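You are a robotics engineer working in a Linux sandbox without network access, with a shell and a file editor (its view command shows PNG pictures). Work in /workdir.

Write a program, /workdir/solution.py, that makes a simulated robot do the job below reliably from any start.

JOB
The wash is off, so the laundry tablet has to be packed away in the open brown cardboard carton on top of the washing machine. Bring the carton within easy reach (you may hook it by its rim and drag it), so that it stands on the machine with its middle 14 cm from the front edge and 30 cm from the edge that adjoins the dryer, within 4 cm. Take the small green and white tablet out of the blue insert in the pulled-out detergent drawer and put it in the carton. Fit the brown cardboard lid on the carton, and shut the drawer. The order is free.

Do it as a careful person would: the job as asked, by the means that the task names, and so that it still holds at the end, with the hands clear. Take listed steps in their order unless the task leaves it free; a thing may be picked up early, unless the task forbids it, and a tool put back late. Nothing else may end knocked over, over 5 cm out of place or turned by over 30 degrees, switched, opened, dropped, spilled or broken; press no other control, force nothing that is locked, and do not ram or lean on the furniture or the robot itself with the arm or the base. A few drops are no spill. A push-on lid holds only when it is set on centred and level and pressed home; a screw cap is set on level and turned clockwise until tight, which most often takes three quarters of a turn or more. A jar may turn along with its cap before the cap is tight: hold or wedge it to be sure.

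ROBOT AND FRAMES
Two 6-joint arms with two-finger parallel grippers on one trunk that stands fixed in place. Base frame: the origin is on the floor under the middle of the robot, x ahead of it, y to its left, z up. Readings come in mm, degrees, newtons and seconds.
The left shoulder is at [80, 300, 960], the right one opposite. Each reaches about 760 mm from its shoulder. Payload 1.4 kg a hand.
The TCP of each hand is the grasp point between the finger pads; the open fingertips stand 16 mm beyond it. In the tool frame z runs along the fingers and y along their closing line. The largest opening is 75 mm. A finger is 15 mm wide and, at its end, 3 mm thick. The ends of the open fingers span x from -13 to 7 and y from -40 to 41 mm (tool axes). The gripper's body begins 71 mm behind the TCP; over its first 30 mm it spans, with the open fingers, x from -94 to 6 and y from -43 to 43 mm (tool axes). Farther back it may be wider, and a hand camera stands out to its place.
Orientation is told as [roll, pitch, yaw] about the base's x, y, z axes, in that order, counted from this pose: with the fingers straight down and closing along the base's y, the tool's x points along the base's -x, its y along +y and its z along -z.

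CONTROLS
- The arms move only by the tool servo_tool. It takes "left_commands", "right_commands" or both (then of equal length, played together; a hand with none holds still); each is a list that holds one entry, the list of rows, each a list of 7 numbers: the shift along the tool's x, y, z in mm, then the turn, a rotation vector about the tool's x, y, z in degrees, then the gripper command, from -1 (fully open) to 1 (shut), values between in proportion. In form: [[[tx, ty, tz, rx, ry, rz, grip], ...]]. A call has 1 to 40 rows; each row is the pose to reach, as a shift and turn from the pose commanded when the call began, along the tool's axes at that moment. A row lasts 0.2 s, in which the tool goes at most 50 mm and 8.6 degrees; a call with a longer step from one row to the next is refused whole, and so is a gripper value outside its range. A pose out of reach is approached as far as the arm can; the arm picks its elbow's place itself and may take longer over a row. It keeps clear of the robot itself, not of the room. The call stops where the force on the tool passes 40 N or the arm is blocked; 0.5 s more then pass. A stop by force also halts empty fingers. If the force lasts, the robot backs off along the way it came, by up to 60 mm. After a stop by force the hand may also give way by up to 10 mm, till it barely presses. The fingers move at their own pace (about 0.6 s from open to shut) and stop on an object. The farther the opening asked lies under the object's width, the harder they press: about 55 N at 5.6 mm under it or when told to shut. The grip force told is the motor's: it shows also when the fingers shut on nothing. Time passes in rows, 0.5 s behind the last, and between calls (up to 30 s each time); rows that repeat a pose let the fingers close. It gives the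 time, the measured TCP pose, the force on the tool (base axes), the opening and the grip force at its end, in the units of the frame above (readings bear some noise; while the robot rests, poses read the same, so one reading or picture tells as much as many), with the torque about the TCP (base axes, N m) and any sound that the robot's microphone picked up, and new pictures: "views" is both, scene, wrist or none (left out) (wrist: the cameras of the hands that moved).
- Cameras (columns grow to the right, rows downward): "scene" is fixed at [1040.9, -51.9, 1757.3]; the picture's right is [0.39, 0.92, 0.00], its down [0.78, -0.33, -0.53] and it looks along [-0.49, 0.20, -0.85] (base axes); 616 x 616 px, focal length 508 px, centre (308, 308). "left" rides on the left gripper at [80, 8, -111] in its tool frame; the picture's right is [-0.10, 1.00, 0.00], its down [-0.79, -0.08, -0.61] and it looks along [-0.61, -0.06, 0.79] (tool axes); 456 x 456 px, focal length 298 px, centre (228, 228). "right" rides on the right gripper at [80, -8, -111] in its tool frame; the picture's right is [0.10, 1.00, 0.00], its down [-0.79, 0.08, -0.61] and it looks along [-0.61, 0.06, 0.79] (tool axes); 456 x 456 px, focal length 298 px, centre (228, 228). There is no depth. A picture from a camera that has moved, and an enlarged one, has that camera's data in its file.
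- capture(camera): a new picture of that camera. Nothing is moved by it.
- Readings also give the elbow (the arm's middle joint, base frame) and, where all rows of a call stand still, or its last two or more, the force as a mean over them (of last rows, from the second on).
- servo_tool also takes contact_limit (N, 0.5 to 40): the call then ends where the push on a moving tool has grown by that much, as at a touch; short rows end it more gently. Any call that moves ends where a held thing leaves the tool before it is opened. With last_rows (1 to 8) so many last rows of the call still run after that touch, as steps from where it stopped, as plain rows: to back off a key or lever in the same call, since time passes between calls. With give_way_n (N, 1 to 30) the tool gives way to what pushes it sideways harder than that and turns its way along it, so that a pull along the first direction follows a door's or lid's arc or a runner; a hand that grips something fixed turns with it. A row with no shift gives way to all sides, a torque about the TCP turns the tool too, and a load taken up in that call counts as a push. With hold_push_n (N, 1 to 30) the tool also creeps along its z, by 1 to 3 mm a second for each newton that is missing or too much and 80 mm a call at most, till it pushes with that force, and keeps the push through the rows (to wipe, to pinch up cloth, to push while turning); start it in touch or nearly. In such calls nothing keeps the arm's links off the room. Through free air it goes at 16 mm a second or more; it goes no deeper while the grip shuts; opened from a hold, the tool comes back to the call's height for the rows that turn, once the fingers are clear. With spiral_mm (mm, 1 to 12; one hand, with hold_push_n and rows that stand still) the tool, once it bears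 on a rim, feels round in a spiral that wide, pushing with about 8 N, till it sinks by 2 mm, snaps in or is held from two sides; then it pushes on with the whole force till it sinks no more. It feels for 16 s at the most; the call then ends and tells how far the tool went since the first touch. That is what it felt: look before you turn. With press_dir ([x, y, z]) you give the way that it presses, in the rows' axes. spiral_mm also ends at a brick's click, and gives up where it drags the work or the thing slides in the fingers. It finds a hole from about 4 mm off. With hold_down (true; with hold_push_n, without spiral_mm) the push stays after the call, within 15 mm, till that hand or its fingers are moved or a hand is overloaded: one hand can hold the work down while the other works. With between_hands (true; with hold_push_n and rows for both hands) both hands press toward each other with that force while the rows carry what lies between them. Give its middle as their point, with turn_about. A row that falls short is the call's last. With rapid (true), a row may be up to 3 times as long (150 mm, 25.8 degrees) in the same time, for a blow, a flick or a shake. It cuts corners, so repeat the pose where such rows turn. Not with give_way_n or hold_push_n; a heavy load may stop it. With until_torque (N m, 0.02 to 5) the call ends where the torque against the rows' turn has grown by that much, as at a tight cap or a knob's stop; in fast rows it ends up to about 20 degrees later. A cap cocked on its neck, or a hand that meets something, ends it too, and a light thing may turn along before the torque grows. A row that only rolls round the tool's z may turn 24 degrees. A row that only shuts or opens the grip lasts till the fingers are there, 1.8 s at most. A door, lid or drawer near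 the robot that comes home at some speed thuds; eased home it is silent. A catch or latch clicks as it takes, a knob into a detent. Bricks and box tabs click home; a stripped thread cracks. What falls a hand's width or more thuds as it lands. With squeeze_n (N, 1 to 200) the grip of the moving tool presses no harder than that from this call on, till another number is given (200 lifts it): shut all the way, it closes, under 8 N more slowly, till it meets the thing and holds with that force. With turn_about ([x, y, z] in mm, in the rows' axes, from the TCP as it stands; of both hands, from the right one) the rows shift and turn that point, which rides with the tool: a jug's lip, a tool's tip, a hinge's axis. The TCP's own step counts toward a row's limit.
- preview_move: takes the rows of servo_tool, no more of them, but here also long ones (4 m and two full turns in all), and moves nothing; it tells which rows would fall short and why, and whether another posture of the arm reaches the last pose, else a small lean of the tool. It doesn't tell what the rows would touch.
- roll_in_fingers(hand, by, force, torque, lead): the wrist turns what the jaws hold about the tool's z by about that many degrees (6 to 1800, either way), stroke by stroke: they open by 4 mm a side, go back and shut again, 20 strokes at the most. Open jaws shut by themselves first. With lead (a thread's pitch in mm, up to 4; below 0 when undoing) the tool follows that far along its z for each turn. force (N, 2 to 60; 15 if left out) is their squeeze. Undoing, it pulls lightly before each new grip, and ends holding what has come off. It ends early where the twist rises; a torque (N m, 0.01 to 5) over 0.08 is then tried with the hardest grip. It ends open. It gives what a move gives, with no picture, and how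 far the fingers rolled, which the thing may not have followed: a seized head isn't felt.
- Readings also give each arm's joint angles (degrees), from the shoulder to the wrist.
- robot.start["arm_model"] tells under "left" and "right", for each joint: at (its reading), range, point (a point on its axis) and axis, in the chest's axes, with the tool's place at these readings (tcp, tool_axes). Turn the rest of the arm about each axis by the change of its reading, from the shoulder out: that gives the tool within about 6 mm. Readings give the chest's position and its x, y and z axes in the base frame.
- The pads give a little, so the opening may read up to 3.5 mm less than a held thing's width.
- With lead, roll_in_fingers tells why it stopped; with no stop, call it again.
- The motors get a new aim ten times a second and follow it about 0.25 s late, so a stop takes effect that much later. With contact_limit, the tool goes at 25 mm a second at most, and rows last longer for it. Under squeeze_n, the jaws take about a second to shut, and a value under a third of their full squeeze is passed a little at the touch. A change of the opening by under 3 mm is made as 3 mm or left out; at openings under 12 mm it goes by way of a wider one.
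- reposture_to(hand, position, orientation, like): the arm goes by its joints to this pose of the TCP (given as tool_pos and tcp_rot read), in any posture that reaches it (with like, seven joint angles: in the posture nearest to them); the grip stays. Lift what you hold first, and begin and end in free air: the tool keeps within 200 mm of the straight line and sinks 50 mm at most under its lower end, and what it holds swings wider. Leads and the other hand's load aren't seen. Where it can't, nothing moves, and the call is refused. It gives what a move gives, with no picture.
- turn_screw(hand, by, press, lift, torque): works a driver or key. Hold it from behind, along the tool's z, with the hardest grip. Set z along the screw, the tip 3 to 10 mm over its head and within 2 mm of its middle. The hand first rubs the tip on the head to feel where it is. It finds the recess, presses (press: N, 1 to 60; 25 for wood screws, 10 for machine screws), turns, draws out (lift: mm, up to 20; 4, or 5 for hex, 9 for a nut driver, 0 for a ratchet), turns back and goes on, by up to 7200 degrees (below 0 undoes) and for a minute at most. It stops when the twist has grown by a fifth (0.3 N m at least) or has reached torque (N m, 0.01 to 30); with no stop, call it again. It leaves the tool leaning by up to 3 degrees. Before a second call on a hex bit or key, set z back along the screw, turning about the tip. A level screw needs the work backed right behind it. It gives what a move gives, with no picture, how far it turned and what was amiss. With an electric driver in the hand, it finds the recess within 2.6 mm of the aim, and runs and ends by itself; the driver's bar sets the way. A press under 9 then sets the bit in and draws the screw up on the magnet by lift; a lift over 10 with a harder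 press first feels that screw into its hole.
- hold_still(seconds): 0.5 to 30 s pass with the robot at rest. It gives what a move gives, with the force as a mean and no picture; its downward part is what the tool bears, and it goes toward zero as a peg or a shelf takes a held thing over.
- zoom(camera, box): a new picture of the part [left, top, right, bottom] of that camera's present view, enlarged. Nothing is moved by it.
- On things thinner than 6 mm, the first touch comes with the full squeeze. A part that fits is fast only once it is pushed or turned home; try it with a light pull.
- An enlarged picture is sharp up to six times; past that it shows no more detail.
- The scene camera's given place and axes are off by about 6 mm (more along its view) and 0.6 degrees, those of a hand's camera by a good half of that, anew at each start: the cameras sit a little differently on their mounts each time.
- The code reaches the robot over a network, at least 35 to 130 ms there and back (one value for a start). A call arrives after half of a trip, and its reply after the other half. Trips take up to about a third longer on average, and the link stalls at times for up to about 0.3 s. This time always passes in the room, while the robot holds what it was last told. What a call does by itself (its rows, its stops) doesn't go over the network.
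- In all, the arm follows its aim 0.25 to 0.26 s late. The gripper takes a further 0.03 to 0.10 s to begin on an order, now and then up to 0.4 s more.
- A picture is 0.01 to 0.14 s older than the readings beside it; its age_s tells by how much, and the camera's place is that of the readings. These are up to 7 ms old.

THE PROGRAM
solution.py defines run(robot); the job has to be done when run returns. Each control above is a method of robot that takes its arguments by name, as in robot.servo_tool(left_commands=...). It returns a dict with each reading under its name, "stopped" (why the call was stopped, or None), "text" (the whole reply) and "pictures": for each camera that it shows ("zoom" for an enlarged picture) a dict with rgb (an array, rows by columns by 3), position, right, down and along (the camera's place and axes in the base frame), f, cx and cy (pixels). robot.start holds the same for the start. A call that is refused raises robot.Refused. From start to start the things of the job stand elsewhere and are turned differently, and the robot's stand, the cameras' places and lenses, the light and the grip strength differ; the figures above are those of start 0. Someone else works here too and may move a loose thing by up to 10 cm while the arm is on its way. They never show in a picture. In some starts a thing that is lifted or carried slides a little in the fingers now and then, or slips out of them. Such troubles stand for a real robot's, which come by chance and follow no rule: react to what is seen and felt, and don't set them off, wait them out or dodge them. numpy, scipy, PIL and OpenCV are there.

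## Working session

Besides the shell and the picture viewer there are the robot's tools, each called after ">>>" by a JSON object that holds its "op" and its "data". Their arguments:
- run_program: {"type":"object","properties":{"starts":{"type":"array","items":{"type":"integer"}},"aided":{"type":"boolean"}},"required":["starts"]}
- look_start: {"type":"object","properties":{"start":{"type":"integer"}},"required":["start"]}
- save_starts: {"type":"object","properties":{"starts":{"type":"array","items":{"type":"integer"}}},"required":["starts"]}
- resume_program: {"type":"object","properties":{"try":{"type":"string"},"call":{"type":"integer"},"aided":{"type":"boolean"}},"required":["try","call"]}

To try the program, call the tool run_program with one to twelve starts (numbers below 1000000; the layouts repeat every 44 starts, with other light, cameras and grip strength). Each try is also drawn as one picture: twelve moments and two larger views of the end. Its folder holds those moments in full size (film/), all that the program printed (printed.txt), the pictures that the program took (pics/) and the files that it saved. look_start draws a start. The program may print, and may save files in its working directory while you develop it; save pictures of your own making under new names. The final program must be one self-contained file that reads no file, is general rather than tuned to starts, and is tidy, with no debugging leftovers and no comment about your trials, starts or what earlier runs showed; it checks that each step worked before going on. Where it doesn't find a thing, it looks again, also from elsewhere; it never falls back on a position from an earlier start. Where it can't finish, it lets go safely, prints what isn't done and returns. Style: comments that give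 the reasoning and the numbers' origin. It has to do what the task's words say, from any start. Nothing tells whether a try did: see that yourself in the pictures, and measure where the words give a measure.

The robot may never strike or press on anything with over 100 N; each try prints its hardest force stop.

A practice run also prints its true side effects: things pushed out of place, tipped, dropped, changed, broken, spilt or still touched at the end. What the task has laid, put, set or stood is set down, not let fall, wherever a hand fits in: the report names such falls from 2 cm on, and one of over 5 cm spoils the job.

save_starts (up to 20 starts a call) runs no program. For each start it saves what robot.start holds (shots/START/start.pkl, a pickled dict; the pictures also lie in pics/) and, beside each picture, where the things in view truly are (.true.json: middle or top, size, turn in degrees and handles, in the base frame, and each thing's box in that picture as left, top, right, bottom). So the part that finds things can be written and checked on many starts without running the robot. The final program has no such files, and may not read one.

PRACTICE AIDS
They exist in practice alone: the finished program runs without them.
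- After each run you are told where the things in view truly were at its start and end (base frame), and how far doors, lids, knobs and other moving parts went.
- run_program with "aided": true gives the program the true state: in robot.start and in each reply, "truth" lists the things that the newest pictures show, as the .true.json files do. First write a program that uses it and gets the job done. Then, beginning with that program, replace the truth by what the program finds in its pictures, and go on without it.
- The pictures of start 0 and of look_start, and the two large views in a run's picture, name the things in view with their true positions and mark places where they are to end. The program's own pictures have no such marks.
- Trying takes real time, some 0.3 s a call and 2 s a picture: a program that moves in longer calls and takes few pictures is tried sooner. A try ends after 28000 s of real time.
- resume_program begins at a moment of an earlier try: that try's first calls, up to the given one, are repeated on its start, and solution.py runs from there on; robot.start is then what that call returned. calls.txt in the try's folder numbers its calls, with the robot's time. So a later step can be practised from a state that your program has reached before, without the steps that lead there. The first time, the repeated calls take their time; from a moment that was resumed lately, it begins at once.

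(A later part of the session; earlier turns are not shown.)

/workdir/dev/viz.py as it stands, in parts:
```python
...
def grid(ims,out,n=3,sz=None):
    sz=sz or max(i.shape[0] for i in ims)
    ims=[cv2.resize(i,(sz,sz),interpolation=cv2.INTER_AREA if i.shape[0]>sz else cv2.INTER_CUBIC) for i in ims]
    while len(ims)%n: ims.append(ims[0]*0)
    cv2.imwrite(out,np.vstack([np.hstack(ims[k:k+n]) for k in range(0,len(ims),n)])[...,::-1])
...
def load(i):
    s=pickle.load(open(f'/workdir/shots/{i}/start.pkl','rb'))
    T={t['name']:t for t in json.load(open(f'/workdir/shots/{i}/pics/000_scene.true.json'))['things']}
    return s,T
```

```bash
cd /workdir && ls runs/011_start1 && cat runs/011_start1/printed.txt | cut -c1-300 && cat runs/011_start1/trace.txt | cut -c1-260 | head -120
```

```text
calls.txt
film
film.png
log.pkl
pics
printed.txt
solution.py
states.pkl
trace.txt
[10] C(291,339,-84) L(14,392,-34) carton[0.3, 4.6, 0.0, 0.3] lid[-1.6, 4.4, 0.5, 0.3] tablet[-1.2, -0.9, 0.0, 0.4] -> drag_carton left c3 dip33 to (147,174,66) 1s
[25] C(147,178,67) L(13,389,-34) carton[-1.0, 3.8, 0.0, -0.6] lid[-1.9, 1.4, 0.5, 0.1] tablet[-1.2, -0.9, 0.0, 0.6] -> pack_tablet left c10 dip76 0s
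hand fix [12.2  0.2  0. ] -8.0
[51] C(135,177,65) L(14,391,-34) carton[-1.5, 3.7, 0.0, -0.2] lid[-1.3, 3.8, 0.5, 0.3] -> shut_drawer right c5 dip20 0s
drawer 0.1 -6.7 None
drawer -0.9 -9.8 None
drawer -2.1 -13.0 None
drawer -4.5 -16.1 thud
[65] C(136,177,65) L(13,389,-34) carton[-1.4, 3.3, 0.0, -0.3] lid[-1.9, 1.7, 0.5, 0.1] -> slide left c0 dip78 to (-57,340,-34) 1s
[81] C(136,177,65) L(-52,340,-33) carton[-1.4, 3.5, 0.0, -0.3] lid[-1.4, 4.0, 0.5, -0.3] -> drag_carton left c2 dip51 to (179,238,-55) 1s
[98] C(191,246,-53) L(-51,338,-33) carton[-1.0, 3.8, 0.0, -0.1] lid[-0.6, 2.0, 0.5, -0.0] -> put_lid_on right c11 dip12 1s
held [-2.4 14.2  7.6  2.5 -1.3 -0.1]
setback: something holds the hand back
setback: no way is found to put the lid on
setback: the carton and the lid aren't both to be seen
1 glide.play l x3 t1.2 [317.7, 301.2, 938.0] [-0.3, -13.6, 0.2] F[0.7, 0.0, -1.6] gap 75.0 0.0  
2 glide.play r x4 t2.5 [405.0, -299.7, 956.9] [-0.5, -13.0, 0.8] F[1.6, -0.7, -1.4] gap 75.0 0.1  
3 locate.wide_view 
4 stand_back.travel.play l x6 t6.0 [270.7, 299.7, 1084.9] [0.2, -34.5, 0.1] F[-1.0, -1.7, -3.4] gap 75.0 0.0  
5 stand_back.travel.play r x5 t7.6 [306.5, -300.7, 1014.3] [-0.2, -15.2, 0.2] F[1.8, 1.0, 2.1] gap 75.0 0.1  
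6 locate.wide_view 
7 survey.wide_view 
8 survey.measure_apart.measure.close_view 
9 survey.measure_apart.measure.close_view 
10 find_tablet.close_view 
11 visit.grip.play l x1 t11.4 [270.5, 299.2, 1085.3] [0.3, -34.7, 0.0] F[0.2, 1.3, -1.0] gap 49.9 0.1  
12 visit.travel.play l x15 t15.1 [683.1, 421.2, 980.2] [0.0, -56.8, 6.2] F[2.4, 0.5, 0.7] gap 49.9 0.2  
13 carton_stands_still.measure.close_view 
14 settle.glide.play l x1 t15.9 [687.5, 422.3, 975.6] [0.1, -57.2, 6.1] F[-2.2, -1.1, 0.5] gap 49.9 0.1  
15 reach.glide.play l x8 t18.1 [733.8, 426.6, 933.9] [0.2, -58.0, 6.0] F[-6.8, -0.7, -0.9] gap 49.9 0.1  
16 grip.play l x1 t22.3 [734.0, 425.5, 928.3] [0.5, -56.9, 5.9] F[3.2, 1.0, 2.6] gap 2.9 17.9   carton ([744.0, 331.0, 904.0], 98.0, 4)
17 glide.play l x21 t27.0 [644.9, 260.1, 928.3] [3.0, -57.6, -25.0] F[6.1, 2.0, 1.0] gap 2.9 17.6   carton ([606.0, 174.0, 902.0], 69.0, 2)
18 settle.glide.play l x1 t27.8 [640.8, 253.4, 927.7] [1.7, -57.2, -25.1] F[7.4, 0.8, 0.2] gap 2.9 17.9   carton ([600.0, 168.0, 903.0], 68.0, 3)
19 visit.grip.play l x1 t28.9 [635.1, 248.7, 922.1] [-1.6, -56.2, -22.7] F[3.9, 1.1, -0.3] gap 49.8 0.2   carton ([600.0, 167.0, 898.0], 68.0, 0)
20 visit.glide.play l x5 t30.5 [595.9, 263.0, 969.6] [-2.0, -56.6, -22.8] F[4.4, 0.3, -0.5] gap 49.8 0.2  
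21 travel.play l x12 t33.5 [272.8, 300.8, 1087.3] [0.0, -35.5, -0.2] F[1.6, 2.4, 4.4] gap 49.8 0.0  
22 survey.wide_view 
23 survey.measure_apart.measure.close_view 
24 survey.measure_apart.measure.close_view 
25 find_tablet.close_view 
26 grip.play l x1 t35.6 [272.0, 301.3, 1086.9] [0.1, -35.3, -0.1] F[-0.7, 0.6, 0.3] gap 59.8 0.0  
27 travel.play l x18 t39.8 [440.9, -6.5, 830.6] [-0.1, -13.8, -11.5] F[-3.8, 3.2, -0.5] gap 59.8 0.1  
28 settle.glide.play l x1 t40.6 [442.9, -7.4, 827.6] [-0.2, -13.9, -11.4] F[-5.1, 4.8, 0.4] gap 59.8 0.0  
29 hand_view 
30 reach.glide.play l x7 t42.6 [463.2, -10.6, 790.6] [-0.3, -14.7, -11.0] F[-5.1, 4.9, 2.2] gap 59.8 0.1  
31 reach.settle.glide.play l x1 t43.4 [462.2, -8.9, 789.3] [-0.1, -14.3, -11.1] F[0.9, -1.3, 1.4] gap 59.8 0.0  
32 reach.settle.glide.play l x1 t44.1 [459.6, -6.6, 785.7] [0.4, -13.9, -11.6] F[4.5, -4.0, -0.4] gap 59.8 0.1  
33 reach.settle.glide.play l x1 t44.9 [459.2, -7.0, 785.7] [0.2, -13.8, -11.6] F[-0.2, -1.3, 0.3] gap 59.8 0.1  
34 carrying.reach.glide.play l x3 t46.1 [461.5, -8.2, 766.9] [0.1, -14.0, -11.5] F[-6.0, 4.3, 1.7] gap 59.8 0.1  
35 carrying.reach.settle.glide.play l x1 t46.8 [462.8, -9.0, 764.8] [0.1, -13.7, -11.3] F[-6.6, 4.1, 1.5] gap 59.8 0.0  
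36 carrying.grip.play l x1 t49.0 [466.0, -10.1, 764.9] [-0.3, -14.4, -11.2] F[1.6, -0.8, 2.1] gap 40.9 16.9   tablet ([454.0, -9.0, 754.0], -90.0, 0)
37 carrying.glide.play l x7 t51.0 [450.9, -0.6, 809.0] [0.8, -12.1, -11.4] F[0.2, 0.4, -2.1] gap 40.9 17.3   tablet ([439.0, 2.0, 798.0], -90.0, 2)
38 travel.play l x21 t55.8 [554.4, 160.0, 990.6] [35.9, -30.7, -43.7] F[-5.0, 2.4, -1.5] gap 40.9 16.6   tablet ([549.0, 164.0, 975.0], -103.0, 37)
39 carton_stands_still.measure.close_view 
40 settle.glide.play l x1 t56.6 [556.6, 162.5, 987.5] [35.9, -30.3, -43.5] F[-5.0, 1.1, -2.9] gap 40.9 16.5   tablet ([551.0, 167.0, 972.0], -103.0, 37)
41 settle.glide.play l x1 t57.4 [559.3, 161.1, 991.3] [36.4, -30.8, -44.0] F[2.9, -1.0, 0.5] gap 40.9 17.0   tablet ([554.0, 166.0, 976.0], -103.0, 37)
42 reach.glide.play l x17 t61.9 [597.8, 171.2, 885.1] [24.6, -22.4, -38.4] F[-6.5, 2.3, -0.1] gap 40.6 16.7   tablet ([590.0, 175.0, 871.0], -108.0, 24)
43 reach.settle.glide.play l x1 t62.8 [598.3, 170.2, 884.6] [24.6, -22.7, -38.5] F[8.9, -3.5, 3.9] gap 40.6 16.2   tablet ([590.0, 175.0, 871.0], -109.0, 23)
44 reach.settle.glide.play l x1 t63.8 [599.9, 169.8, 881.3] [24.2, -23.3, -38.3] F[7.9, -4.3, 4.5] gap 39.8 16.8   tablet ([591.0, 174.0, 869.0], -113.0, 20)
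45 reach.settle.glide.play l x1 t64.6 [599.3, 168.1, 880.6] [24.3, -23.5, -38.4] F[6.4, -3.0, 6.1] gap 39.8 16.4  
46 grip.play l x1 t65.5 [600.1, 170.7, 882.8] [24.9, -23.3, -38.3] F[2.2, -0.6, 3.6] gap 53.5 0.1   carton ([599.0, 165.0, 898.0], 68.0, 0) tablet ([591.0, 176.0, 862.0], -109.0, 0)
47 glide.play l x11 t68.3 [548.0, 164.0, 965.3] [32.9, -26.9, -41.9] F[5.0, -1.7, -0.2] gap 53.7 0.0   carton ([589.0, 166.0, 898.0], 65.0, 0) tablet ([582.0, 176.0, 862.0], -111.0, 0)
48 travel.play l x12 t71.2 [270.6, 301.1, 1090.6] [0.5, -35.8, -0.4] F[0.4, -1.3, 2.1] gap 53.7 0.1  
49 survey.wide_view 
50 survey.measure_apart.measure.close_view 
51 survey.measure_apart.measure.close_view 
52 visit.grip.play r x1 t73.2 [304.8, -300.1, 1013.0] [0.0, -15.0, 0.3] F[1.3, -0.5, 1.1] gap 0.0 43.2  
53 visit.travel.play r x15 t76.8 [449.6, -137.5, 810.1] [0.0, -69.7, 69.2] F[0.4, -1.2, 1.0] gap 0.0 43.9  
54 settle.glide.play r x1 t77.5 [447.7, -135.3, 806.3] [-0.8, -70.3, 70.9] F[-0.1, -0.4, 1.3] gap 0.0 43.7  
55 glide.play r x23 t82.7 [445.5, 63.0, 806.2] [0.4, -70.2, 70.1] F[-5.0, -4.4, 0.8] gap 0.0 43.6   drawer ([454.0, 132.0, 763.0], None, None)
56 glide.play r x2 t83.7 [447.3, 65.2, 804.6] [2.0, -69.4, 67.9] F[-3.0, -6.7, 1.0] gap 0.0 43.5   drawer ([454.0, 133.0, 763.0], None, None)
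57 glide.play r x2 t84.6 [448.7, 66.2, 802.9] [1.9, -68.9, 67.5] F[-3.9, -9.8, 4.5] gap 0.0 43.7   drawer ([454.0, 134.0, 763.0], None, None)
58 glide.play r x2 t85.6 [449.3, 67.4, 801.9] [1.7, -68.6, 67.3] F[-6.5, -13.0, 5.5] gap 0.0 44.4   drawer ([454.0, 135.0, 763.0], None, None)
59 glide.play r x2 t86.5 [450.2, 69.8, 801.2] [2.2, -68.4, 66.3] F[-10.2, -16.1, 7.9] gap 0.0 43.9  ['heard: thud'] drawer ([454.0, 137.0, 763.0], None, None)
60 glide.play r x3 t87.8 [447.7, 67.5, 801.5] [0.4, -69.3, 69.2] F[2.8, 2.5, -0.7] gap 0.0 43.6  
61 visit.glide.play r x3 t88.9 [442.4, 24.0, 798.4] [3.1, -69.1, 67.5] F[4.0, 2.0, -3.8] gap 0.0 43.7  
62 travel.play r x18 t93.1 [300.7, -296.8, 1011.9] [0.1, -14.7, 0.6] F[0.4, 0.6, -1.7] gap 0.0 43.8  
63 survey.wide_view 
64 survey.measure_apart.measure.close_view 
65 survey.measure_apart.measure.close_view 
66 pressing.visit.grip.play l x1 t98.5 [269.6, 301.5, 1090.1] [0.2, -35.5, -0.1] F[-0.1, 1.1, 0.9] gap 0.0 0.1  
67 pressing.visit.travel.play l x10 t101.1 [459.9, 378.6, 924.2] [-0.1, -12.1, 8.7] F[-5.3, -2.4, -0.9] gap 0.0 0.0  
68 pressing.lid_stands_still.lid_now.measure.close_view 
69 pressing.reach.glide.play l x3 t102.4 [464.8, 382.4, 906.9] [0.0, -12.5, 8.7] F[1.3, -0.7, 2.1] gap 0.0 0.0  
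70 pressing.reach.settle.glide.play l x1 t103.1 [463.4, 382.3, 904.4] [0.0, -12.3, 8.7] F[2.8, 0.2, 3.0] gap 0.0 0.0  
71 pressing.glide.play l x4 t104.5 [461.9, 381.4, 890.3] [0.0, -12.3, 8.7] F[1.8, 0.2, 7.6] gap 0.0 0.0  
72 glide.play l x11 t107.2 [418.0, 341.9, 890.7] [0.6, -18.4, 9.0] F[5.6, 1.7, 6.9] gap 0.0 0.0   lid ([425.0, 344.0, 862.0], -34.0, 0)
73 follow_lid.lid_now.measure.close_view 
74 glide.play l x3 t108.5 [393.3, 326.2, 890.7] [0.2, -18.8, 9.2] F[5.5, 1.3, 6.1] gap 0.0 0.0   lid ([401.0, 328.0, 862.0], -33.0, 0)
75 follow_lid.lid_now.measure.close_view 
76 pressing.glide.play l x3 t109.8 [396.1, 328.8, 890.2] [0.6, -13.5, 9.0] F[-6.4, -0.1, 7.3] gap 0.0 0.1  
77 pressing.visit.glide.play l x4 t111.2 [389.8, 327.2, 913.9] [0.6, -10.6, 8.9] F[-0.3, -0.3, -1.3] gap 0.0 0.1  
78 travel.play l x8 t113.3 [273.2, 303.5, 1089.7] [0.2, -35.7, 0.1] F[1.1, -0.2, 1.3] gap 0.0 0.0  
79 survey.wide_view 
80 survey.measure_apart.measure.close_view 
81 survey.measure_apart.measure.close_view 
82 visit.grip.play l x1 t115.6 [271.9, 302.8, 1088.2] [0.1, -35.4, 0.0] F[0.0, -0.9, -0.5] gap 50.4 0.0  
83 visit.travel.play l x12 t118.5 [590.5, 273.5, 988.5] [0.3, -38.8, -25.1] F[-3.8, -0.1, -1.4] gap 50.4 0.1  
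84 carton_stands_still.measure.close_view 
85 settle.glide.play l x1 t119.4 [599.4, 271.1, 989.2] [0.3, -39.3, -25.4] F[-7.7, 0.5, -3.1] gap 50.4 0.1  
86 settle.glide.play l x1 t120.2 [599.3, 270.6, 989.6] [0.1, -39.5, -25.4] F[1.6, 0.6, 1.0] gap 50.4 0.1  
87 settle.glide.play l x1 t120.9 [598.0, 269.5, 988.5] [0.0, -39.2, -25.5] F[-1.3, 1.5, -1.3] gap 50.4 0.1  
88 reach.glide.play l x9 t123.3 [625.7, 254.9, 932.3] [-0.6, -38.3, -25.6] F[-9.7, 1.4, -1.5] gap 50.4 0.1  
89 reach.settle.glide.play l x1 t124.0 [626.7, 254.6, 932.8] [-0.6, -38.6, -25.2] F[-6.9, 0.4, -1.9] gap 50.4 0.1  
90 grip.play l x1 t127.6 [631.2, 254.6, 934.2] [0.2, -39.3, -25.5] F[-4.7, -0.7, 0.3] gap 2.9 15.8   carton ([593.0, 166.0, 903.0], 67.0, 3) tablet ([587.0, 176.0, 867.0], -106.0, 3)
91 glide.play l x21 t132.3 [585.1, 311.0, 934.4] [-0.5, -40.6, 34.9] F[-8.6, 1.5, 0.2] gap 2.9 15.7   carton ([646.0, 236.0, 904.0], 127.0, 4) tablet ([634.0, 236.0, 868.0], -47.0, 4)
92 settle.glide.play l x1 t133.1 [581.8, 311.1, 934.8] [0.0, -39.8, 34.8] F[-2.3, 0.3, 0.4] gap 2.9 16.2   carton ([643.0, 237.0, 903.0], 127.0, 3) tablet ([631.0, 237.0, 867.0], -47.0, 3)
93 visit.grip.play l x1 t134.3 [576.6, 311.3, 932.4] [1.2, -38.8, 34.0] F[-0.7, -0.7, -0.7] gap 49.6 0.1   carton ([644.0, 235.0, 898.0], 127.0, 0) tablet ([631.0, 237.0, 862.0], -47.0, 0)
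94 visit.glide.play l x5 t135.8 [546.9, 291.4, 974.8] [1.7, -36.9, 33.7] F[0.1, 1.0, -2.8] gap 49.6 0.2  
95 travel.play l x11 t138.6 [274.4, 297.1, 1086.4] [0.1, -35.6, 0.0] F[0.7, -2.3, 1.6] gap 49.6 0.0  
96 survey.wide_view 
97 survey.measure_apart.measure.close_view 
98 survey.measure_apart.measure.close_view 
99 grip.play r x1 t141.0 [299.5, -297.6, 1012.1] [0.2, -14.5, 0.4] F[-0.2, 0.5, -2.6] gap 61.5 0.0  
100 travel.play r x26 t146.8 [317.0, 253.6, 882.8] [-78.9, -0.2, 162.0] F[-1.1, 0.6, 3.2] gap 61.5 0.0  
101 lid_stands_still.lid_now.measure.close_view 
102 settle.glide.play r x1 t147.7 [316.0, 252.7, 872.0] [-77.8, 0.0, 162.0] F[-2.1, -3.0, 1.3] gap 61.5 0.1  
103 settle.glide.play r x1 t148.4 [316.9, 253.3, 872.8] [-77.7, 0.0, 162.0] F[-1.9, -3.9, 0.7] gap 61.5 0.1  
104 carrying.reach.glide.play r x6 t150.2 [330.9, 295.1, 869.8] [-78.3, 0.1, 162.1] F[-1.5, -6.0, 2.1] gap 61.5 0.2  
105 carrying.reach.settle.glide.play r x1 t150.9 [331.8, 295.5, 865.6] [-78.2, 0.1, 162.1] F[-1.5, -4.1, 2.7] gap 61.5 0.1  
106 carrying.grip.play r x1 t153.7 [333.1, 298.4, 874.8] [-80.1, 0.3, 162.0] F[-0.4, -2.6, 0.7] gap 27.4 18.7   lid ([402.0, 330.0, 865.0], -33.0, 2)
107 carrying.glide.play r x4 t155.6 [331.4, 296.1, 900.3] [-76.9, -0.2, 162.1] F[1.5, 2.2, -2.1] gap 24.8 20.9   lid ([401.0, 327.0, 880.0], -32.0, 11)
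108 measure.close_view  lid ([401.0, 328.0, 880.0], -32.0, 11)
109 carton_stands_still.measure.close_view 
110 travel.play r x40 t164.7 [602.9, 208.0, 1015.8] [-76.8, -11.1, 135.9] F[11.4, 11.7, -0.7] gap 24.3 18.0   carton ([653.0, 228.0, 898.0], 130.0, 0) tablet ([640.0, 229.0, 862.0], -44.0, 0) lid ([676.0, 209.0, 985.0], -58.0, 16)
111 travel.play r x2 t165.7 [586.4, 224.4, 1015.3] [-76.3, -10.2, 138.2] F[3.5, 4.1, -1.9] gap 24.3 18.5   lid ([661.0, 228.0, 985.0], -56.0, 16)
112 settle.glide.play r x2 t166.6 [584.0, 224.2, 1033.3] [-77.7, -10.0, 139.0] F[10.6, 10.4, -0.1] gap 24.3 18.4   lid ([658.0, 229.0, 1004.0], -55.0, 15)
113 carrying.travel.play r x40 t176.1 [407.1, -340.9, 1624.2] [-152.7, 19.9, 71.0] F[-0.2, 0.9, -2.5] gap 24.1 17.9   lid ([411.0, -377.0, 1691.0], -115.0, 67)
114 carrying.travel.play r x40 t184.7 [563.7, 62.6, 1255.2] [-115.2, 18.5, 134.8] F[2.5, 1.8, 1.4] gap 24.1 18.3   lid ([626.0, 69.0, 1293.0], -58.0, 32)
115 carrying.travel.play r x25 t190.2 [330.0, 293.1, 909.9] [-77.6, 0.1, 162.1] F[-0.2, -0.8, 0.2] gap 24.1 17.3   lid ([399.0, 325.0, 888.0], -31.0, 12)
116 carrying.reach.glide.play r x6 t192.0 [333.7, 301.2, 892.2] [-81.9, 0.1, 162.0] F[-1.5, -3.7, 3.7] gap 24.1 18.1   lid ([403.0, 334.0, 876.0], -32.0, 8)
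117 travel.play r x26 t197.8 [302.8, -298.6, 1016.1] [0.1, -15.3, 0.2] F[-0.8, 0.0, 1.1] gap 24.1 18.4   carton ([764.0, 115.0, 898.0], -179.0, 0) tablet ([747.0, 104.0, 862.0], 5.0, 0) lid ([266.0, -297.0, 948.0], -179.0, 91)
118 survey.wide_view 
119 survey.measure_apart.measure.close_view 
120 survey.measure_apart.measure.close_view 
```

```bash
cd /workdir && cat runs/011_start0/printed.txt | cut -c1-250 | head -24; grep -n "survey.wide_view" runs/011_start0/trace.txt | head -12; cat dev/fake.py; cat dev/pics.py; cat dev/plansim.py; cat dev/build.py
```

```text
[10] C(340,452,-15) L(-17,414,-89) carton[-0.1, 1.2, 0.0, -0.5] lid[-2.0, 2.0, 0.5, 0.5] tablet[1.0, 0.0, 0.0, 0.4] -> drag_carton left c2 dip39 to (179,238,15) 0s
[28] C(179,238,14) L(-18,414,-88) carton[-1.3, 1.2, 0.0, -0.0] lid[-2.2, 2.3, 0.5, 0.5] tablet[1.1, -0.0, 0.0, -0.0] -> pack_tablet left c10 dip82 0s
hand fix [-4.6 -2.2  0. ] 0.0
[52] C(179,238,14) L(-18,414,-88) carton[-1.0, 0.7, 0.0, -0.3] lid[-2.1, 2.3, 0.5, 0.6] -> shut_drawer right c6 dip30 0s
drawer 9.2 -8.4 None
drawer 8.3 -11.2 None
drawer 7.5 -13.3 None
drawer 6.1 -16.4 None
drawer 4.1 -17.0 thud
[67] C(179,238,14) L(-18,415,-88) carton[-1.3, 1.1, 0.0, -0.0] lid[-2.4, 2.5, 0.5, 0.5] -> slide left c4 dip78 to (-77,430,-88) 1s
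setback: the lid has been moved
[75] C(179,239,14) L(78,430,-89) carton[-1.6, 1.6, 0.0, 0.2] lid[-2.4, 3.3, 0.5, 0.3] -> slide left c4 dip78 to (-77,430,-89) 1s
[91] C(179,238,14) L(-73,432,-88) carton[-1.3, 1.1, 0.0, -0.0] lid[-2.6, 2.1, 0.5, 0.5] -> put_lid_on right c9 dip12 1s
held [-3.   2.8  3.1  1.3  1.9 -3.6]
held change [-9.3 -6.7  6.3 -2.4 -1.5  0.6]
[121] C(164,244,14) L(111,272,14) carton[1.0, -0.0, 0.0, 0.2] lid[-53.9, 26.4, -73.5, -0.1] -> slide left c14 dip65 to (-37,370,14) 1s
[134] C(164,244,14) L(111,272,14) carton[0.9, 0.0, 0.0, 0.2] lid[-53.9, 26.4, -73.5, -0.0] -> slide left c14 dip65 to (-37,370,14) 1s
[148] C(166,242,14) L(138,278,14) carton[3.1, -2.1, 0.0, -0.1] lid[-26.8, 33.0, -73.5, -0.0] -> slide left c13 dip78 to (-37,370,14) 1s
[164] C(164,244,14) L(111,272,14) carton[0.9, 0.1, 0.0, 0.2] lid[-53.9, 26.4, -73.5, -0.1] -> slide left c14 dip65 to (-37,370,14) 1s
[178] C(164,244,14) L(111,272,14) carton[1.0, 0.0, 0.0, 0.2] lid[-53.9, 26.4, -73.5, -0.0] -> slide left c14 dip65 to (-37,370,14) 1s
[191] C(164,244,14) L(111,272,14) carton[1.0, 0.0, 0.0, 0.2] lid[-53.8, 26.4, -73.5, -0.0] -> slide left c14 dip65 to (-37,370,14) 1s
[207] C(164,244,14) L(111,272,14) carton[1.0, -0.0, 0.0, 0.2] lid[-53.8, 26.4, -73.5, -0.0] -> slide left c14 dip65 to (-37,370,14) 1s
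[221] C(164,244,14) L(111,272,14) carton[0.8, 0.1, 0.0, 0.2] lid[-53.8, 26.4, -73.5, -0.0] -> slide left c14 dip65 to (-37,370,14) 1s
[237] C(164,244,14) L(111,272,14) carton[1.1, -0.0, 0.0, 0.2] lid[-53.9, 26.4, -73.5, -0.0] -> slide left c14 dip65 to (-37,370,14) 1s
7:7 survey.wide_view 
25:25 survey.wide_view 
50:50 survey.wide_view 
65:65 survey.wide_view 
73:73 survey.wide_view 
89:89 survey.wide_view 
119:119 survey.wide_view 
132:132 survey.wide_view 
146:146 survey.wide_view 
162:162 survey.wide_view 
176:176 survey.wide_view 
189:189 survey.wide_view 
from sol import *
import viz, kin, copy
class Fake:
    "replays a saved start; zooms are cut from the wide picture"
    class Refused(Exception): pass
    def __init__(s,i): s.start,s.T=viz.load(i)
    def capture(s,camera): return {'pictures':s.start['pictures']}
    def zoom(s,camera,box):
        p=dict(s.start['pictures'][camera]); k=616/(box[2]-box[0])
        p['rgb']=cv2.resize(p['rgb'][box[1]:box[3],box[0]:box[2]],(616,616),interpolation=cv2.INTER_CUBIC)
        p['f']*=k; p['cx']=(p['cx']-box[0])*k; p['cy']=(p['cy']-box[1])*k
        return {'pictures':{'zoom':p}}
def e(p,t): return (np.append(p[:2,3]-t['centre'][:2],wrapped(yaw_of(p)-t['yaw'],180)) if p is not None else np.full(3,99.))
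if __name__=='__main__':
    import sys
    for i in range(int(sys.argv[1]),60,2):
        r=Fake(i); l=Link(r); arms={h:Arm(l,h) for h in HANDS}; sc=Scene(l,arms); T=r.T
        assert sc.locate(); sc.sight_things(sc.overview)
        tab=sc.sight_tablet(sc.close_view(sc.machine[:3,3]+[0,0,760],100))
        so=T.get('laundry soap bar')
        print(i,*np.concatenate([e(sc.machine@turn('z',90),T['laundry tablet']),e(sc.carton,T['keepsake box']),e(sc.lid,T['keepsake box lid']),e(tab,T['laundry tablet'])]).round(1),'#',None if sc.soap is None else (sc.local(sc.soap[0][:3,3]).round()[:2],sc.soap[1].round()[:2]), e(sc.soap[0],so).round() if so and sc.soap else '')
import sys,pickle,glob
sys.path.insert(0,'/workdir/dev')
import viz
d=glob.glob(f'/workdir/runs/{int(sys.argv[1]):03d}_*')[0]
log=pickle.load(open(d+'/log.pkl','rb'))
ims=[list(log[int(k)-1][2]['pictures'].values())[0]['rgb'] for k in sys.argv[2:]]
viz.grid(ims,'/tmp/p.png',n=min(len(ims),3 if len(ims)!=4 else 2),sz=616 if len(ims)<5 else 480)
"ideal execution of the plans on the true layout"
import sys,time
from fake import *
def setup(i):
    r=Fake(i); j=Job(r); sc=j.scene; T=r.T
    t=T['laundry tablet']; sc.machine=standing(*t['centre'][:2],0,t['yaw']+90)
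    P=lambda n:standing(*T[n]['centre'],T[n]['yaw'])
    sc.carton=levelled(P('keepsake box'),CARTON); sc.lid=levelled(P('keepsake box lid'),LID); sc.tablet=P('laundry tablet')
    sc.soap=(P('laundry soap bar'),SOAP) if 'laundry soap bar' in T else None
    sc.overview=View(r.start['pictures']['scene'])
    j.link.readings=dict(r.start)
    return j
def put(j,arm,pose):
    e=Rotation.from_matrix((pose@inverse(DOWN))[:3,:3]).as_euler('xyz',degrees=True)
    j.link.readings[arm.hand+'_tool_pos']=pose[:3,3]; j.link.readings[arm.hand+'_tcp_rot']=e; arm.aim=pose
def desc(plan,k):
    p=plan.poses[k]; q=arm_joints(plan.arm.hand,p)
    return f"{plan.arm.hand[0]} c{plan.cost:.0f} dip{np.degrees(np.arcsin(-p[2,2])):.0f} q{q[3:].round().astype(int).tolist()}"
def where(sc,p): return f"({sc.local(p[:3,3])[0]:.0f},{sc.local(p[:3,3])[1]:.0f},{wrapped(yaw_of(p)-yaw_of(sc.machine),180):.0f})"
def sim(i,noise=1):
    rng=np.random.default_rng(i); j=setup(i); sc=j.scene; out=[]; t0=time.time()
    for n in ('drag_carton','slide','pack_tablet','shut_drawer','put_lid_on'): setattr(j,n,n)
    for a in j.arms.values(): put(j,a,j.planner.rest(a)[0])
    out.append(f"carton{where(sc,sc.carton)} lid{where(sc,sc.lid)} M{sc.machine[:2,3].round()}")
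    def rough(p): return nudged(p,noise*rng.normal(size=6)*[3,3,0,0,0,2.5])
    for k in range(14):
        try: name,*a=j.next_step()
        except Setback as s: out.append('FAIL '+str(s)); break
        if name=='drag_carton': sc.carton=rough(a[1][-1]); out.append(f"drag {len(a[1])} {where(sc,a[1][-1])} {desc(a[0],1)}")
        if name=='slide': sc.lid=rough(a[1][-1]); out.append(f"slide {len(a[1])} {where(sc,a[1][-1])} {desc(a[0],1)}")
        if name=='pack_tablet': j.packed=True; out.append(f"pick w{a[1]:.0f}+{a[2]} {desc(a[0],-1)} put {desc(j.planner.put_tablet(a[0].arm,sc.carton,a[1]+16),-1)}")
        if name=='shut_drawer':
            sc.drawer_out=0; out.append("drawer "+(desc(a[0],-1)+f" v{(sc.machine[:3,1]@a[0].poses[-1][:3,2]):.2f}" if a[0].arm else 'FAIL'))
        if name=='put_lid_on': out.append(f"LID {desc(a[0],1)} off {sc.off_goal(sc.carton):.0f} G{j.planner.lid_grasps[0][a[1]][:2,3].round()}"); break
    else: out.append('FAIL loop')
    print(i,f"{time.time()-t0:.0f}s",' | '.join(out),flush=True)
if __name__=='__main__':
    for i in eval(sys.argv[1]): sim(i)
import glob,sys
parts=[open(f).read().strip('\n') for f in sorted(glob.glob('/workdir/src/*.py'))]
code='\n\n\n'.join(parts)+'\n'
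open('/workdir/dev/sol.py','w').write(code)
```

```bash
cd /workdir && sed -n '80,125p' runs/011_start0/trace.txt | cut -c1-250
```

```text
80 pressing.reach.settle.glide.play l x1 t118.7 [478.6, 372.8, 904.1] [-0.1, -12.1, 12.3] F[0.5, 0.2, 0.8] gap 0.0 0.0  
81 pressing.glide.play l x4 t120.1 [479.3, 372.3, 889.9] [0.0, -12.6, 12.2] F[-1.4, -0.8, 7.2] gap 0.0 0.0  
82 glide.play l x21 t125.0 [353.9, 377.1, 890.1] [0.0, -18.9, 12.4] F[4.9, -0.2, 6.6] gap 0.0 0.1   lid ([362.0, 375.0, 862.0], -89.0, 0)
83 follow_lid.lid_now.measure.close_view 
84 glide.play l x3 t126.4 [323.4, 374.5, 889.6] [0.3, -19.3, 12.3] F[6.2, 0.9, 6.3] gap 0.0 0.1   lid ([333.0, 373.0, 862.0], -89.0, 0)
85 follow_lid.lid_now.measure.close_view 
86 pressing.glide.play l x3 t127.7 [326.9, 375.1, 889.8] [0.0, -13.6, 12.4] F[-3.9, -2.5, 9.6] gap 0.0 0.1  
87 pressing.visit.glide.play l x4 t129.1 [320.0, 372.5, 915.6] [-0.2, -10.5, 12.3] F[-0.2, 0.3, -3.6] gap 0.0 0.0  
88 travel.play l x7 t131.2 [270.8, 299.1, 1086.1] [-0.1, -34.9, -0.2] F[0.1, 0.2, -2.2] gap 0.0 0.0  
89 survey.wide_view 
90 survey.measure_apart.measure.close_view 
91 survey.measure_apart.measure.close_view 
92 grip.play r x1 t133.8 [302.7, -299.0, 1010.0] [0.1, -14.5, 0.5] F[-0.9, 0.7, -1.3] gap 61.6 0.0  
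93 travel.play r x27 t139.9 [281.2, 234.8, 883.3] [-78.7, 0.0, -178.9] F[0.8, 0.1, 3.0] gap 61.6 0.1  
94 lid_stands_still.lid_now.measure.close_view 
95 settle.glide.play r x1 t140.9 [279.1, 232.3, 873.3] [-77.9, 0.0, -178.7] F[0.4, -0.9, 2.0] gap 61.6 0.1  
96 carrying.reach.glide.play r x6 t142.7 [275.0, 274.7, 867.2] [-78.3, 0.4, -177.8] F[-2.6, -6.1, 1.4] gap 61.6 0.1  
97 carrying.reach.settle.glide.play r x1 t143.5 [276.1, 276.5, 866.5] [-78.2, 0.5, -178.2] F[-1.3, -4.7, 3.1] gap 61.6 0.1  
98 carrying.grip.play r x1 t146.0 [278.1, 279.3, 872.6] [-79.1, 0.6, -178.3] F[0.5, 0.4, 1.4] gap 27.2 20.5   lid ([333.0, 376.0, 870.0], -89.0, 6)
99 carrying.glide.play r x4 t147.4 [275.5, 277.9, 901.5] [-77.4, -0.2, -178.4] F[2.3, 5.3, -4.6] gap 24.4 20.6   lid ([332.0, 372.0, 885.0], -90.0, 12)
100 measure.close_view 
101 carton_stands_still.measure.close_view 
102 travel.play r x30 t154.6 [488.6, 188.2, 1033.6] [-81.3, -14.9, 105.1] F[-0.4, -0.6, 0.7] gap 24.1 18.5   lid ([587.0, 161.0, 1011.0], -164.0, 13)
103 settle.glide.play r x1 t155.4 [488.0, 189.9, 1029.8] [-81.1, -14.7, 105.1] F[-2.9, -7.3, -1.0] gap 24.1 18.9   lid ([586.0, 163.0, 1006.0], -164.0, 13)
104 settle.glide.play r x1 t156.2 [487.8, 191.1, 1032.4] [-81.7, -14.5, 105.5] F[-2.4, -6.4, -1.6] gap 24.1 18.4   lid ([587.0, 165.0, 1010.0], -164.0, 13)
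105 measure.close_view 
106 reach.glide.play r x3 t157.6 [493.8, 199.2, 1019.6] [-81.1, -17.6, 104.9] F[-4.1, -7.1, -1.3] gap 24.1 18.6   lid ([590.0, 175.0, 993.0], -164.0, 15)
107 reach.settle.glide.play r x1 t158.6 [495.2, 199.7, 1017.3] [-80.8, -17.4, 104.8] F[-5.9, -13.3, -1.2] gap 24.1 18.8   lid ([591.0, 176.0, 991.0], -164.0, 15)
108 reach.settle.glide.play r x1 t159.4 [497.3, 198.4, 1017.4] [-80.8, -17.3, 104.6] F[-1.4, -1.8, 0.1] gap 24.1 18.6   lid ([592.0, 174.0, 991.0], -164.0, 15)
109 reach.glide.play r x3 t160.7 [497.4, 198.7, 998.4] [-80.7, -17.3, 104.6] F[-0.5, 0.0, 1.7] gap 24.1 18.7   lid ([593.0, 175.0, 972.0], -164.0, 15)
110 reach.settle.glide.play r x1 t161.5 [497.3, 197.6, 993.5] [-80.6, -17.2, 104.5] F[-0.8, 1.5, 1.8] gap 24.1 18.7   lid ([592.0, 173.0, 967.0], -164.0, 15)
111 reach.glide.play r x3 t162.7 [487.7, 202.5, 992.6] [-80.5, -17.8, 104.3] F[-1.6, -4.2, 0.4] gap 24.1 19.3   carton ([582.0, 181.0, 898.0], 14.0, 0) tablet ([613.0, 186.0, 862.0], -172.0, 0) lid ([586.0, 175.0, 965.0], -164.0, 16)
112 reach.settle.glide.play r x1 t163.5 [481.0, 207.2, 993.4] [-80.8, -17.7, 104.3] F[-3.4, -7.7, -0.5] gap 24.1 18.6   carton ([575.0, 184.0, 898.0], 14.0, 0) tablet ([606.0, 190.0, 862.0], -172.0, 0) lid ([579.0, 180.0, 966.0], -164.0, 16)
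113 reach.glide.play r x6 t165.3 [474.4, 216.7, 978.4] [-78.3, -7.4, 104.3] F[-3.8, -8.9, 0.6] gap 24.1 18.9   carton ([570.0, 185.0, 898.0], 14.0, 0) tablet ([601.0, 191.0, 862.0], -172.0, 0) lid ([573.0, 186.0, 958.0], -166.0, 11)
114 reach.settle.glide.play r x1 t166.1 [472.6, 219.4, 977.0] [-78.1, -6.2, 104.0] F[0.0, 0.2, 0.0] gap 24.1 18.7   carton ([568.0, 186.0, 898.0], 14.0, 0) tablet ([599.0, 191.0, 862.0], -173.0, 0) lid ([571.0, 188.0, 957.0], -166.0, 11)
115 grip.play r x1 t167.1 [472.6, 219.4, 976.8] [-78.1, -6.2, 104.0] F[-0.7, -3.4, 0.8] gap 34.1 0.1   lid ([570.0, 188.0, 954.0], -166.0, 11)
116 glide.play r x7 t169.1 [437.3, 228.7, 961.2] [-77.1, -5.2, 104.7] F[3.3, 6.6, -0.9] gap 34.1 0.1   carton ([567.0, 187.0, 898.0], 14.0, 0) tablet ([598.0, 192.0, 862.0], -172.0, 0) lid ([568.0, 188.0, 936.0], -166.0, 0)
117 glide.play r x3 t170.5 [397.0, 233.1, 960.3] [-76.8, -5.0, 104.8] F[-0.3, -3.0, -0.3] gap 34.1 0.1  
118 travel.play r x23 t175.8 [306.3, -301.0, 1015.6] [-0.2, -15.3, 0.4] F[0.0, 0.5, 0.3] gap 34.1 0.0  
119 survey.wide_view 
120 survey.measure_apart.measure.close_view 
121 survey.measure_apart.measure.close_view 
122 pressing.visit.grip.play l x1 t177.9 [270.8, 299.1, 1086.2] [-0.1, -34.9, -0.2] F[0.0, 0.3, -1.3] gap 0.0 0.2  
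123 pressing.visit.travel.play l x13 t181.1 [493.0, 261.0, 924.0] [-25.6, -0.2, 91.6] F[-0.4, 0.2, 1.0] gap 0.0 0.0  
124 pressing.lid_stands_still.lid_now.measure.close_view 
125 pressing.reach.glide.play l x3 t182.5 [497.6, 262.2, 903.5] [-24.8, -0.1, 91.8] F[-1.2, -0.2, 2.6] gap 0.0 0.1  
```

```bash
cd /workdir && python3 - <<'E'
import sys,pickle
sys.path.insert(0,'dev')
import viz
log=pickle.load(open('runs/011_start0/log.pkl','rb'))
ims=[list(log[k-1][2]['pictures'].values())[0]['rgb'] for k in (119,120,121,97)]if 0 else [list(log[k-1][2]['pictures'].values())[0]['rgb'] for k in (119,120,121,90)]
viz.grid(ims,'/tmp/p.png',n=2,sz=616)
E
```

```text
(no output)
```

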